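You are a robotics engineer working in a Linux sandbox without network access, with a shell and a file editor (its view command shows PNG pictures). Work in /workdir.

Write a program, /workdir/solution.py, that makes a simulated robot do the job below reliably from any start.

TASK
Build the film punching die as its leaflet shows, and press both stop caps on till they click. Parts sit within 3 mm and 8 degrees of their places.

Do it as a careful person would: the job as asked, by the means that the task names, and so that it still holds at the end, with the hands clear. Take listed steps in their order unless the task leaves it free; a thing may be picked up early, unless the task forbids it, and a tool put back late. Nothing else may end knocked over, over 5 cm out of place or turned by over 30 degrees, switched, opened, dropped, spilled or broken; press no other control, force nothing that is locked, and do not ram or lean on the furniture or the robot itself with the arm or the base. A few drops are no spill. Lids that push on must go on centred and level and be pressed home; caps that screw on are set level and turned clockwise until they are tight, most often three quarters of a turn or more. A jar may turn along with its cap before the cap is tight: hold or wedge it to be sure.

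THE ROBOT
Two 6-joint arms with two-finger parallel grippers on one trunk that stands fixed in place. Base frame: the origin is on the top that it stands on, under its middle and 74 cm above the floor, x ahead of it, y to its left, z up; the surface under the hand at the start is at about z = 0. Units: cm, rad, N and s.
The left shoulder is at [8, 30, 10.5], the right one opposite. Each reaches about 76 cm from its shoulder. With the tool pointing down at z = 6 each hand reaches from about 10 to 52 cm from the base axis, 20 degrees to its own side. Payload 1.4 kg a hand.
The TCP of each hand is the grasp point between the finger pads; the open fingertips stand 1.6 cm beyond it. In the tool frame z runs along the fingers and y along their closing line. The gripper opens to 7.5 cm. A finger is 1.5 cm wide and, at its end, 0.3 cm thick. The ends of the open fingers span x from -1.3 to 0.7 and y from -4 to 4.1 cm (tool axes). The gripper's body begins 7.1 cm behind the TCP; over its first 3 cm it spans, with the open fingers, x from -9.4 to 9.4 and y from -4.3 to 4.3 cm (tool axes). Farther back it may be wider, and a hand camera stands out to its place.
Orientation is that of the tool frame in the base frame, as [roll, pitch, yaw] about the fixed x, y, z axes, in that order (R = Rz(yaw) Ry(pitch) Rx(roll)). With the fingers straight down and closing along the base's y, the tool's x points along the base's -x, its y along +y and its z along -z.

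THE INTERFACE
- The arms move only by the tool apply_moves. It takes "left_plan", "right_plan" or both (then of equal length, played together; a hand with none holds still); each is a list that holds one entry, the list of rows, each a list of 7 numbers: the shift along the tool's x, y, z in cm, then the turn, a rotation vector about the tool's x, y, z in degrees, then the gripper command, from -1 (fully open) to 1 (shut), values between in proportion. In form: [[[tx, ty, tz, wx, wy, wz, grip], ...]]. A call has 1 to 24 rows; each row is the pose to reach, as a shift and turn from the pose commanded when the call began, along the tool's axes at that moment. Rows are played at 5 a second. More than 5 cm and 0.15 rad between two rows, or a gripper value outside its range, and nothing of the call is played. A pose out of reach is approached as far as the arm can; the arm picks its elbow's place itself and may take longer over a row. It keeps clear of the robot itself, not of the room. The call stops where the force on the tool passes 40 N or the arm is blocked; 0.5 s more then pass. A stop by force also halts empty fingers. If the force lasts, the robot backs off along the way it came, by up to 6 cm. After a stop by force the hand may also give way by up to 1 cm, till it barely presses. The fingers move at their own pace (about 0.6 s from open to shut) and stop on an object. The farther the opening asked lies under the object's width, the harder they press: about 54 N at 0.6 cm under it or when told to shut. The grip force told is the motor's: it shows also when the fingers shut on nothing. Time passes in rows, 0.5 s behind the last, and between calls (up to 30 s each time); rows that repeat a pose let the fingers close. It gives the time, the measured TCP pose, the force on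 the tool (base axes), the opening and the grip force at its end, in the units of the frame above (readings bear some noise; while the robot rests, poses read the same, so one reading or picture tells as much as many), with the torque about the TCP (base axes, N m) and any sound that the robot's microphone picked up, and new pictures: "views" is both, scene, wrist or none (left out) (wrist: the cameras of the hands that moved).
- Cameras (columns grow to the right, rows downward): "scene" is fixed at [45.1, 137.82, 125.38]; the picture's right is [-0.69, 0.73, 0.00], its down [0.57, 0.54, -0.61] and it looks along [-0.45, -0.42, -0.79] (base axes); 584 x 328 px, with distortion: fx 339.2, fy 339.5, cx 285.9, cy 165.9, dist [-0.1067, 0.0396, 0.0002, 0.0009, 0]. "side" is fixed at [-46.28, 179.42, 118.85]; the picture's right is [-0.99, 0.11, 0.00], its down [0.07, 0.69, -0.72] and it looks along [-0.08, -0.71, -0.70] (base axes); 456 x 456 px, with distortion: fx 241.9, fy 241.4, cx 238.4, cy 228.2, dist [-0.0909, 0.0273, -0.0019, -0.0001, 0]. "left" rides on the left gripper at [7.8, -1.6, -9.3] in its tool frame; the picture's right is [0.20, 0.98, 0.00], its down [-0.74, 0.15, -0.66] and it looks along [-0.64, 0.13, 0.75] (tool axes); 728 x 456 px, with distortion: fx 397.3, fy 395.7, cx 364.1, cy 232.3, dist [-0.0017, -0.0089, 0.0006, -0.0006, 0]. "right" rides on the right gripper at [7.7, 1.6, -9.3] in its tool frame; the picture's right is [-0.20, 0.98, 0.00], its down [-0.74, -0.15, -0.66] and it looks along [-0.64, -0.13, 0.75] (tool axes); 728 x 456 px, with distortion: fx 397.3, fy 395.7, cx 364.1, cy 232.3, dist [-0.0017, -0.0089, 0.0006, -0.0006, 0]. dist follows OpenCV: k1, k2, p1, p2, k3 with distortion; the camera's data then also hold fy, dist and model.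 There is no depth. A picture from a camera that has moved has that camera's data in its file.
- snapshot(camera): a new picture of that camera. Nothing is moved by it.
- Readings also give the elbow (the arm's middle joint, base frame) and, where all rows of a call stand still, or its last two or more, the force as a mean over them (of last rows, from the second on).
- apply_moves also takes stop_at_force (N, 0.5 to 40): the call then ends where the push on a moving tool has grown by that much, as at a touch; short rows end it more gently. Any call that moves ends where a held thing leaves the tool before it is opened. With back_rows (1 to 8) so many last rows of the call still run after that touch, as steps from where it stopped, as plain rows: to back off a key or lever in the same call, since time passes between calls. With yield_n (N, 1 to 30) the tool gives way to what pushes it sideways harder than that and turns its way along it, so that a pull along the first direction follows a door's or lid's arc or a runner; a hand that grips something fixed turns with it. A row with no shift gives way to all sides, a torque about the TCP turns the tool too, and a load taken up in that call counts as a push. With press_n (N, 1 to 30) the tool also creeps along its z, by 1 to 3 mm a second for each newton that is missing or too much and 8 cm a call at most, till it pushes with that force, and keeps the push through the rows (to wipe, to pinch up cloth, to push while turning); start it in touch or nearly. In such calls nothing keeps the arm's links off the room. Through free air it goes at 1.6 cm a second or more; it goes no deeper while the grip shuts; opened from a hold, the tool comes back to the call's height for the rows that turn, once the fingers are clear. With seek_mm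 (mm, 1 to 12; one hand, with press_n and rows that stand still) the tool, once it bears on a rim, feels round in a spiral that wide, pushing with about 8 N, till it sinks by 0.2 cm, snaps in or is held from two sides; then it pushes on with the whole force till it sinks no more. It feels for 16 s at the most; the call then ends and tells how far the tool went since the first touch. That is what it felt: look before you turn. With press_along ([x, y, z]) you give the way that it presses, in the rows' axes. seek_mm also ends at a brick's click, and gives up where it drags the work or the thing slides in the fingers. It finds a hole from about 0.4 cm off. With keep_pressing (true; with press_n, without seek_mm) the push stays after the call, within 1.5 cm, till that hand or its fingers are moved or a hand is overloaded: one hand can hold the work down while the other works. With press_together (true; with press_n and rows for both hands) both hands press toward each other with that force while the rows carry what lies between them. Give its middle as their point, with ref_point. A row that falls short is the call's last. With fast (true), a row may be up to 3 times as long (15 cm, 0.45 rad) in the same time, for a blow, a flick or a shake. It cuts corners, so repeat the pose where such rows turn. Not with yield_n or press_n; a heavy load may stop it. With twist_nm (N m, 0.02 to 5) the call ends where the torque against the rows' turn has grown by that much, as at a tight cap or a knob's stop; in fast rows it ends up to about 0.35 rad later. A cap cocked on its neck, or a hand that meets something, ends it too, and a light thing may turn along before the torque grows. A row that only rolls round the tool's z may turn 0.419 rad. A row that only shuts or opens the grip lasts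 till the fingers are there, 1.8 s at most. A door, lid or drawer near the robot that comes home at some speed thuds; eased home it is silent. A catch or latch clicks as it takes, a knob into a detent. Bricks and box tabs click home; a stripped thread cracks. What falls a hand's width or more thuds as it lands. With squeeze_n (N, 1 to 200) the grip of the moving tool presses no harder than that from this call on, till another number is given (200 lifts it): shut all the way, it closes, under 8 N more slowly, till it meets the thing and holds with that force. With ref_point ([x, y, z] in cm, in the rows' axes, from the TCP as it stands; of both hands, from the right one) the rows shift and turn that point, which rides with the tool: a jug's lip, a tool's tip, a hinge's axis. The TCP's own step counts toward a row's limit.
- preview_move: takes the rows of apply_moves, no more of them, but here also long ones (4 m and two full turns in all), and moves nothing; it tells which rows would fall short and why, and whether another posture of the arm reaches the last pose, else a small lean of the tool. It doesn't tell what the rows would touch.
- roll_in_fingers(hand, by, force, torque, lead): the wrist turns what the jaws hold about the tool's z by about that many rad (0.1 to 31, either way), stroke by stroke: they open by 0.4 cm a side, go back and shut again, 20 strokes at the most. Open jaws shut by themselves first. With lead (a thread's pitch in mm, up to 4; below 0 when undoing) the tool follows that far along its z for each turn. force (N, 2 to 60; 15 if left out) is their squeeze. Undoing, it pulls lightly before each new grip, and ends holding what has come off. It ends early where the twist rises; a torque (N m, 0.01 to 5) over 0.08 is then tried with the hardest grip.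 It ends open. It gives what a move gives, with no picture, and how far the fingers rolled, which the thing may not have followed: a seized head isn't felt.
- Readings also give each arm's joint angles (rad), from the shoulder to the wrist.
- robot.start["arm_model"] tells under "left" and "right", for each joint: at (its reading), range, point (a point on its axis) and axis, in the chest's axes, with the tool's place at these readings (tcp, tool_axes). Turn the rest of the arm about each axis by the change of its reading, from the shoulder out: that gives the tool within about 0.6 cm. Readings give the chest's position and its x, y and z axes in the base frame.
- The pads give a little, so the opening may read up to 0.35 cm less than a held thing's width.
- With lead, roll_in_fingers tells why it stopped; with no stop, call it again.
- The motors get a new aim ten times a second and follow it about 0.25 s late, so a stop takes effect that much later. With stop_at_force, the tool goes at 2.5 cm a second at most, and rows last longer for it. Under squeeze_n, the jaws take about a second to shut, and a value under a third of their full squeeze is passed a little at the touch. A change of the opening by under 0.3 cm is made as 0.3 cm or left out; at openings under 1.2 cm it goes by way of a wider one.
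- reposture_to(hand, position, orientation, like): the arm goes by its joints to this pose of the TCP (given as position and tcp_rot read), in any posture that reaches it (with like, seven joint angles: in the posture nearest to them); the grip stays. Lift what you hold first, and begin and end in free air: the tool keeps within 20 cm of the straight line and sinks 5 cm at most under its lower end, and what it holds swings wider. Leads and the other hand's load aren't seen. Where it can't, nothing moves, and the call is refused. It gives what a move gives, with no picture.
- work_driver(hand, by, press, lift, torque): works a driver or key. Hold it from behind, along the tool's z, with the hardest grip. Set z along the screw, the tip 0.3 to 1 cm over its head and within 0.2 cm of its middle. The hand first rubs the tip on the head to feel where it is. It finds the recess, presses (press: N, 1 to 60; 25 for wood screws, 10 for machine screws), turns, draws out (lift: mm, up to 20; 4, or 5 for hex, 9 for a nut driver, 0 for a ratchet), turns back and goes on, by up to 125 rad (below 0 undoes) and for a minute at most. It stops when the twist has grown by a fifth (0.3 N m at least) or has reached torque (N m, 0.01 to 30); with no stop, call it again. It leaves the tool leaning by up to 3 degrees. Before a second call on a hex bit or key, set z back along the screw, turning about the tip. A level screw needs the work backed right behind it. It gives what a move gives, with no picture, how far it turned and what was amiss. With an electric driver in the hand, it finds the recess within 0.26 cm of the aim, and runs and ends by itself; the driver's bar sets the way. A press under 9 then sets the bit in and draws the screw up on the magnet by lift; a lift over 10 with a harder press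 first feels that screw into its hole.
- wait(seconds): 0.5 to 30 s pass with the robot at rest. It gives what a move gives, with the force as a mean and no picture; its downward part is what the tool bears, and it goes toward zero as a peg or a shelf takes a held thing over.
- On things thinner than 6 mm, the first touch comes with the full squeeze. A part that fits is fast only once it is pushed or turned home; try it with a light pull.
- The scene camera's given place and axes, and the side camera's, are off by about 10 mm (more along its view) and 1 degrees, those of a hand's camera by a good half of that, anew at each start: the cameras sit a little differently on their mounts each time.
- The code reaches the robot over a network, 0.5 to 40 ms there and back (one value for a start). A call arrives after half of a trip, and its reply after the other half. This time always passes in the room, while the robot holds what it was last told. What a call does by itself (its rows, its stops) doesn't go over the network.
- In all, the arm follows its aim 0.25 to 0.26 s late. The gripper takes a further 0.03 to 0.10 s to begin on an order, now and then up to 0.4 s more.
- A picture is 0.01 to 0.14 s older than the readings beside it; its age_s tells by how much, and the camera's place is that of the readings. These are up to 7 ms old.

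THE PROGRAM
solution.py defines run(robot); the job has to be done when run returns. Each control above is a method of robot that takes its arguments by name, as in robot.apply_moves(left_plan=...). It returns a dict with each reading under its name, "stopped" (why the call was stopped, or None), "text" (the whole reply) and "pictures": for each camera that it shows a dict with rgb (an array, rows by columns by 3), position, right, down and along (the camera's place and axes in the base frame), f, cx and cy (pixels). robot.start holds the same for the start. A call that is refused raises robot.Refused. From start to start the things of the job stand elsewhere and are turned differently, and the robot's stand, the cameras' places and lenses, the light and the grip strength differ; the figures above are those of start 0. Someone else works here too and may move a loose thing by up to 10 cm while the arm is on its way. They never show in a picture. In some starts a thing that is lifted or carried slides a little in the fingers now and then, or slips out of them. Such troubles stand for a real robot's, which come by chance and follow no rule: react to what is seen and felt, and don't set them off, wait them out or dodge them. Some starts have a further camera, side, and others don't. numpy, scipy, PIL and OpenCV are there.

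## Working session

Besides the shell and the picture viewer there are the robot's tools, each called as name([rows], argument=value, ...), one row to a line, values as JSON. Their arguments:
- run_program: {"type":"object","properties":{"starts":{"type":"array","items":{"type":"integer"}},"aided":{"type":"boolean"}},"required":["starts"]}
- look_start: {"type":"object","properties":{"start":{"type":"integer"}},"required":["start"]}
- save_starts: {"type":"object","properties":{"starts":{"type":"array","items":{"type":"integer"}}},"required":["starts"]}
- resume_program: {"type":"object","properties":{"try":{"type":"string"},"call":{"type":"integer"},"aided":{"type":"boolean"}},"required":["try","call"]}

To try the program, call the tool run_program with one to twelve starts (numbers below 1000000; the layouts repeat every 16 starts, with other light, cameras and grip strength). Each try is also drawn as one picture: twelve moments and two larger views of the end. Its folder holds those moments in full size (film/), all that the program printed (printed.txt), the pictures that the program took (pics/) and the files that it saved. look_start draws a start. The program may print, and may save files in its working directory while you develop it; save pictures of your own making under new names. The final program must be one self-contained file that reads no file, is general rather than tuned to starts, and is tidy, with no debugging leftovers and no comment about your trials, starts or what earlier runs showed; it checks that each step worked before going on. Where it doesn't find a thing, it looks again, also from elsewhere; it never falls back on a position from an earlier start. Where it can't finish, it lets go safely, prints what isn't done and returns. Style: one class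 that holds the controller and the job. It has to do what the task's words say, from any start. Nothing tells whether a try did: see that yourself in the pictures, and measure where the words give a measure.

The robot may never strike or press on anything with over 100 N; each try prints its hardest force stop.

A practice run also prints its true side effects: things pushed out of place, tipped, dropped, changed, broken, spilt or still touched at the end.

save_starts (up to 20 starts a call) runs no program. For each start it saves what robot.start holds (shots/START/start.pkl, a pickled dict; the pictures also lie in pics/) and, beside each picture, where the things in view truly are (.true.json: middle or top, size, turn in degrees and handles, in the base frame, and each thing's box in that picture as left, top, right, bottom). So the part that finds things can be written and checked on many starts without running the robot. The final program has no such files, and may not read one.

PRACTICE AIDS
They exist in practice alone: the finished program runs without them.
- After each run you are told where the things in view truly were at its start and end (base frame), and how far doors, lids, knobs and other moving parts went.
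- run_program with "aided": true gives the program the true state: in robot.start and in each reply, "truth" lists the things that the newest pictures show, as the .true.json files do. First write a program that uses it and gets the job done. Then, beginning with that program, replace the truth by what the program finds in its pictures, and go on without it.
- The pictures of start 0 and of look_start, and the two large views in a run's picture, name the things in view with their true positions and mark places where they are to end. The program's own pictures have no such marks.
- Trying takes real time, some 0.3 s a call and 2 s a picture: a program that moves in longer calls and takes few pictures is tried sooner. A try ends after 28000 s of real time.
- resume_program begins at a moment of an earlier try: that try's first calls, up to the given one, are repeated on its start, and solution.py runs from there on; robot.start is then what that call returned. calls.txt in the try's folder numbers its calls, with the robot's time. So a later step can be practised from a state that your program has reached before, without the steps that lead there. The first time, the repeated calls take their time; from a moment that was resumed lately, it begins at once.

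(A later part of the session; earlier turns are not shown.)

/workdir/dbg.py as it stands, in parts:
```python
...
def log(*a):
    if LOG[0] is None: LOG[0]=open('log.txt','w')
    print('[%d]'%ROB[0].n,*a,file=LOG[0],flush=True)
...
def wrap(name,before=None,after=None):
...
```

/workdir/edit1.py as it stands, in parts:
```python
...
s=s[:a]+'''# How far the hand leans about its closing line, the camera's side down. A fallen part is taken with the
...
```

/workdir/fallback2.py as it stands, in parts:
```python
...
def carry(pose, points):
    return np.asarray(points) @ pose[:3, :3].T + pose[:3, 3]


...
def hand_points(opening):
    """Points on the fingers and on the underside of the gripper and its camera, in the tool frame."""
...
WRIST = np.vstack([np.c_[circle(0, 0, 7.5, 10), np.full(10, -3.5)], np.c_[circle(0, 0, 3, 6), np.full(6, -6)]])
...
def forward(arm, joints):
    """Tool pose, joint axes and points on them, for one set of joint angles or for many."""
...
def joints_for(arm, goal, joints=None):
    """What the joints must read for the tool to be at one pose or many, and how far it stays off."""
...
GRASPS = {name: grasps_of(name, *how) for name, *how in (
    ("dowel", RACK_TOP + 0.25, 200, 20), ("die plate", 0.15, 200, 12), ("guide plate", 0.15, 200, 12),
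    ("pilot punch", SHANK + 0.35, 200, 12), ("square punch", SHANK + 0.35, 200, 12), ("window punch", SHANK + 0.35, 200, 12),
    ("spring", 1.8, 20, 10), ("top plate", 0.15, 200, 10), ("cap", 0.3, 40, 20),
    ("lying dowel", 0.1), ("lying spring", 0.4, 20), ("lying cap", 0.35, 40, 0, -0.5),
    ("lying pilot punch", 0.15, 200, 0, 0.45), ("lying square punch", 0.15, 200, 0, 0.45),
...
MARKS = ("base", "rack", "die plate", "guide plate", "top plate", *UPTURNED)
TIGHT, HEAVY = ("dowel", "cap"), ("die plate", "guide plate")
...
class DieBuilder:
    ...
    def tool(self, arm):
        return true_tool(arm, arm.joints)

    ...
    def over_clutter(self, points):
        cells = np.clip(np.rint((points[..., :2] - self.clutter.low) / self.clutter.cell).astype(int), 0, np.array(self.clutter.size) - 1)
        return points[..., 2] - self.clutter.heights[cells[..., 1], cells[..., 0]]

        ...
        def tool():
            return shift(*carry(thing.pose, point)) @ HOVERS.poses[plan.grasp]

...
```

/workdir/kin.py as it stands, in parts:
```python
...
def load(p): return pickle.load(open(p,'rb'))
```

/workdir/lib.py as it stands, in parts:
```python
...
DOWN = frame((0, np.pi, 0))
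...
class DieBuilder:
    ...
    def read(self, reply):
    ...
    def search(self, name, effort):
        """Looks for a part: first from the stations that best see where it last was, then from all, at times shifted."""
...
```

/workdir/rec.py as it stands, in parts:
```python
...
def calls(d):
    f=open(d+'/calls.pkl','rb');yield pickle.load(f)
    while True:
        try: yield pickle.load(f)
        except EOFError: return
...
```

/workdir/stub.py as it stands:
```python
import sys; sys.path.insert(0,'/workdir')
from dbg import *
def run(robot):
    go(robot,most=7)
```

View /workdir/v/a.png

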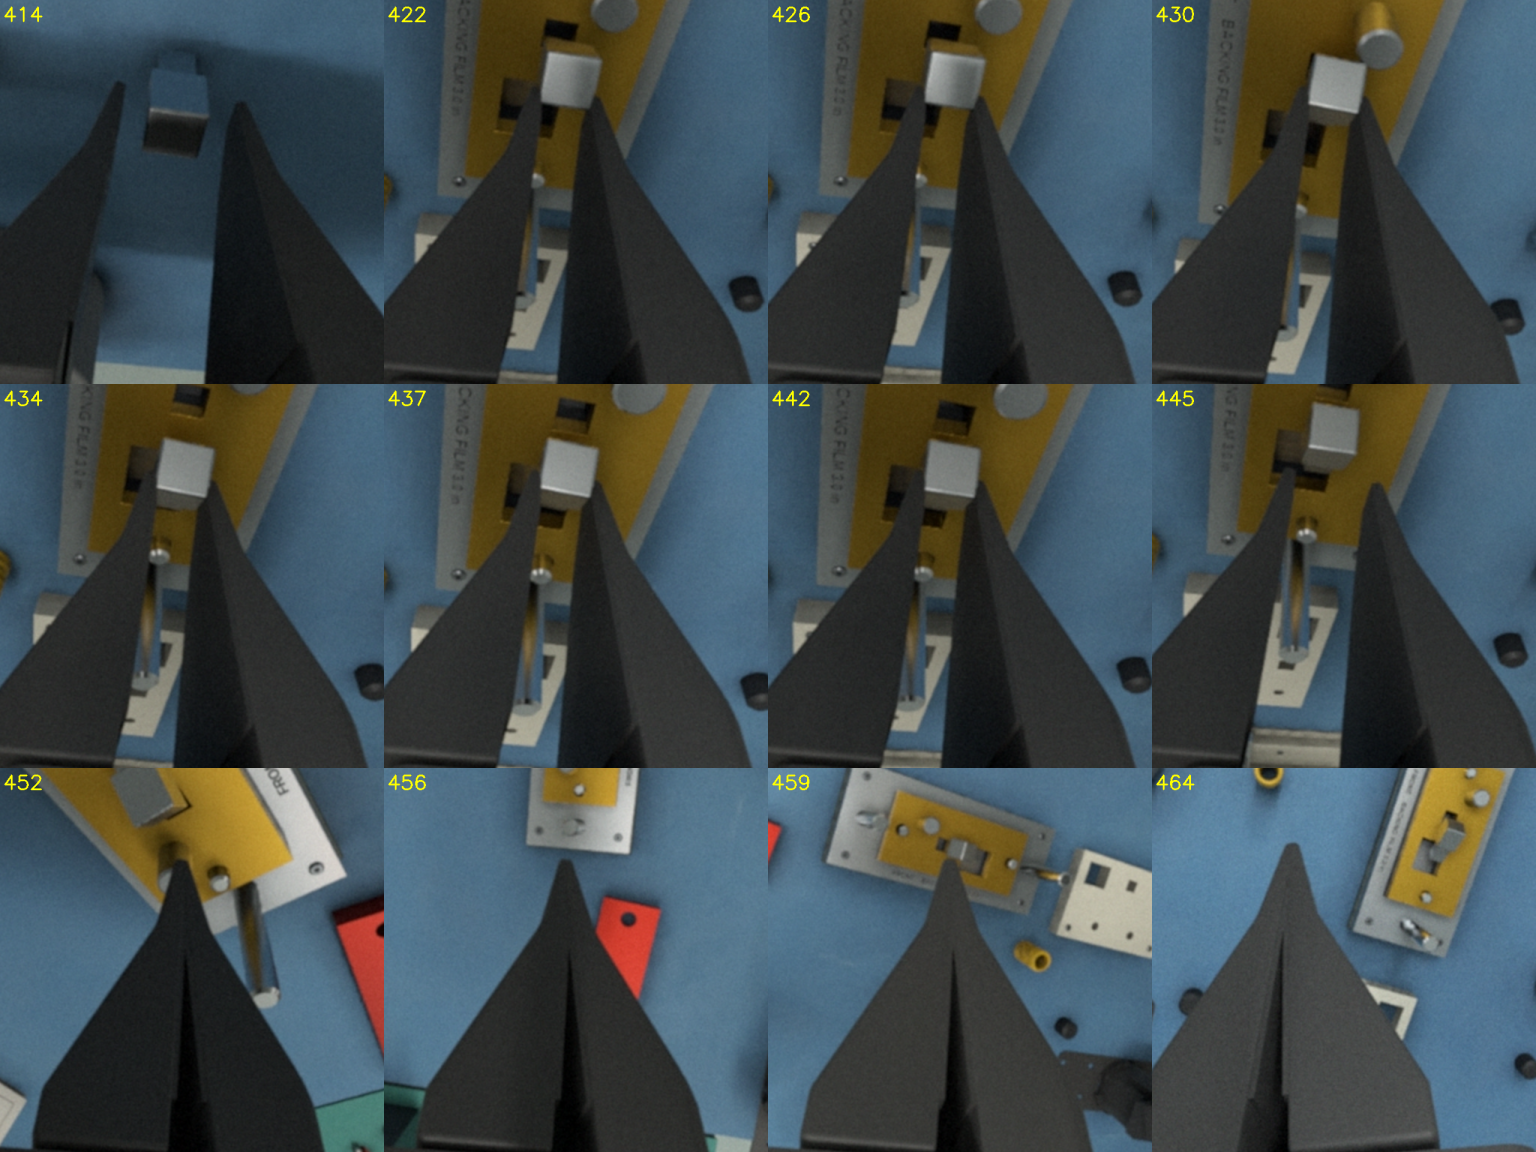

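```bash
cd /workdir; cp stub.py solution.py
```

```text
(no output)
```

run_program(starts=[334,335], aided=true)

```text
start 334: the program ran to its end; ended at 1228 s after 801 calls; force stops 0; side effects: none; picture: runs/053_start334/film.png
truly, at the start (base frame, cm): black die plate middle [40.1, 15.8, 0.5], turned 85.0 degrees; brass guide plate middle [12.3, 11.3, 0.4], turned 82.0 degrees; red top plate middle [23.7, 23.4, 0.6], turned 83.0 degrees; window punch middle [43.3, -8.5, 1.7], turned -115.0 degrees; yellow die spring middle [13.1, 0.9, 1.9], turned -25.0 degrees; yellow die spring middle [19.5, -11.2, 1.9], turned 160.0 degrees; black stop cap middle [44.0, -17.2, 0.9], turned 133.0 degrees; cracked screen middle [25.5, -39.5, 1.6], turned -87.0 degrees; blue plug middle [29.9, 44.3, 0.6], turned -180.0 degrees; red plug middle [34.0, 46.3, 0.6], turned 180.0 degrees; black plug middle [25.8, 45.5, 0.6], turned 180.0 degrees; yellow plug middle [21.7, 43.5, 0.6], turned 180.0 degrees; silver thumb nut middle [28.0, -53.4, 4.9], turned -90.0 degrees; black front bezel middle [28.0, -59.0, 3.8], turned -90.0 degrees; new screen middle [28.0, -59.0, 2.6], turned -90.0 degrees; panel back case middle [28.0, -59.0, 2.9], turned -90.0 degrees
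truly, at the end (base frame, cm): black die plate middle [27.5, 0.5, 2.7], turned -90.0 degrees; brass guide plate middle [27.5, 0.5, 3.6], turned -90.0 degrees; red top plate middle [27.5, 0.5, 6.6], turned 90.0 degrees; black stop cap middle [27.5, -7.3, 8.2], turned 132.0 degrees; cracked screen middle [25.5, -39.5, 1.6], turned -87.0 degrees; blue plug middle [29.9, 44.3, 0.6], turned -180.0 degrees; yellow plug middle [21.7, 43.5, 0.6], turned 180.0 degrees; black plug middle [25.8, 45.5, 0.6], turned 180.0 degrees; red plug middle [34.0, 46.3, 0.6], turned 180.0 degrees; silver thumb nut middle [28.0, -53.4, 4.9], turned -90.0 degrees; black front bezel middle [28.0, -59.0, 3.8], turned -90.0 degrees; clear cover window middle [28.0, -59.0, 3.2], turned -90.0 degrees; new screen middle [28.0, -59.0, 2.6], turned -90.0 degrees; panel back case middle [28.0, -59.0, 2.9], turned -90.0 degrees; silver thumb nut middle [28.0, -64.6, 4.9], turned -90.0 degrees
Trying again: the guide plate slipped out of the fingers.
Trying again: the spring is not where it was seen.
Trying again: the spring slipped out of the fingers.
The die is built and both caps have clicked.

start 335: the program ran to its end; ended at 942 s after 726 calls; force stops 0; side effects: none; picture: runs/053_start335/film.png
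truly, at the start (base frame, cm): black die plate middle [8.8, 14.6, 0.5], turned -2.0 degrees; brass guide plate middle [28.1, 31.2, 0.4], turned -45.0 degrees; red top plate middle [39.0, 11.5, 0.6], turned -89.0 degrees; window punch middle [44.8, -9.9, 1.7], turned 39.0 degrees; square punch middle [39.6, -10.6, 1.7], turned 173.0 degrees; yellow die spring middle [45.0, 12.1, 1.9], turned 90.0 degrees; yellow die spring middle [13.9, 6.0, 1.9], turned 44.0 degrees; black stop cap middle [39.7, -4.7, 0.9], turned -168.0 degrees; black stop cap middle [45.2, 0.5, 0.9], turned -24.0 degrees; cracked screen middle [25.5, -29.5, 1.6], turned -87.0 degrees; silver thumb nut middle [28.0, -43.4, 4.9], turned -90.0 degrees; black front bezel middle [28.0, -49.0, 3.8], turned -90.0 degrees; clear cover window middle [28.0, -49.0, 3.2], turned -90.0 degrees; new screen middle [28.0, -49.0, 2.6], turned -90.0 degrees; panel back case middle [28.0, -49.0, 2.9], turned -90.0 degrees; display leaflet middle [58.9, -49.0, 13.3], turned -90.0 degrees
truly, at the end (base frame, cm): black die plate middle [27.5, 10.5, 2.7], turned -90.0 degrees; brass guide plate middle [27.4, 10.5, 3.6], turned -90.0 degrees; red top plate middle [27.5, 10.5, 6.6], turned -90.0 degrees; window punch middle [26.7, 8.6, 4.2], turned -90.0 degrees; black stop cap middle [27.5, 2.7, 8.2], turned 58.0 degrees; black stop cap middle [27.5, 18.3, 8.2], turned -162.0 degrees; cracked screen middle [25.5, -29.5, 1.6], turned -87.0 degrees; silver thumb nut middle [28.0, -43.4, 4.9], turned -90.0 degrees; black front bezel middle [28.0, -49.0, 3.8], turned -90.0 degrees; clear cover window middle [28.0, -49.0, 3.2], turned -90.0 degrees; new screen middle [28.0, -49.0, 2.6], turned -90.0 degrees; panel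 back case middle [28.0, -49.0, 2.9], turned -90.0 degrees; silver thumb nut middle [28.0, -54.6, 4.9], turned -90.0 degrees; blue plug middle [29.9, 54.3, 0.6], turned -180.0 degrees; display leaflet middle [58.9, -49.0, 13.3], turned -90.0 degrees; punching die leaflet middle [59.0, 5.3, 13.3], turned -89.0 degrees
Trying again: the hand does not get to its place.
The die is built and both caps have clicked.
```

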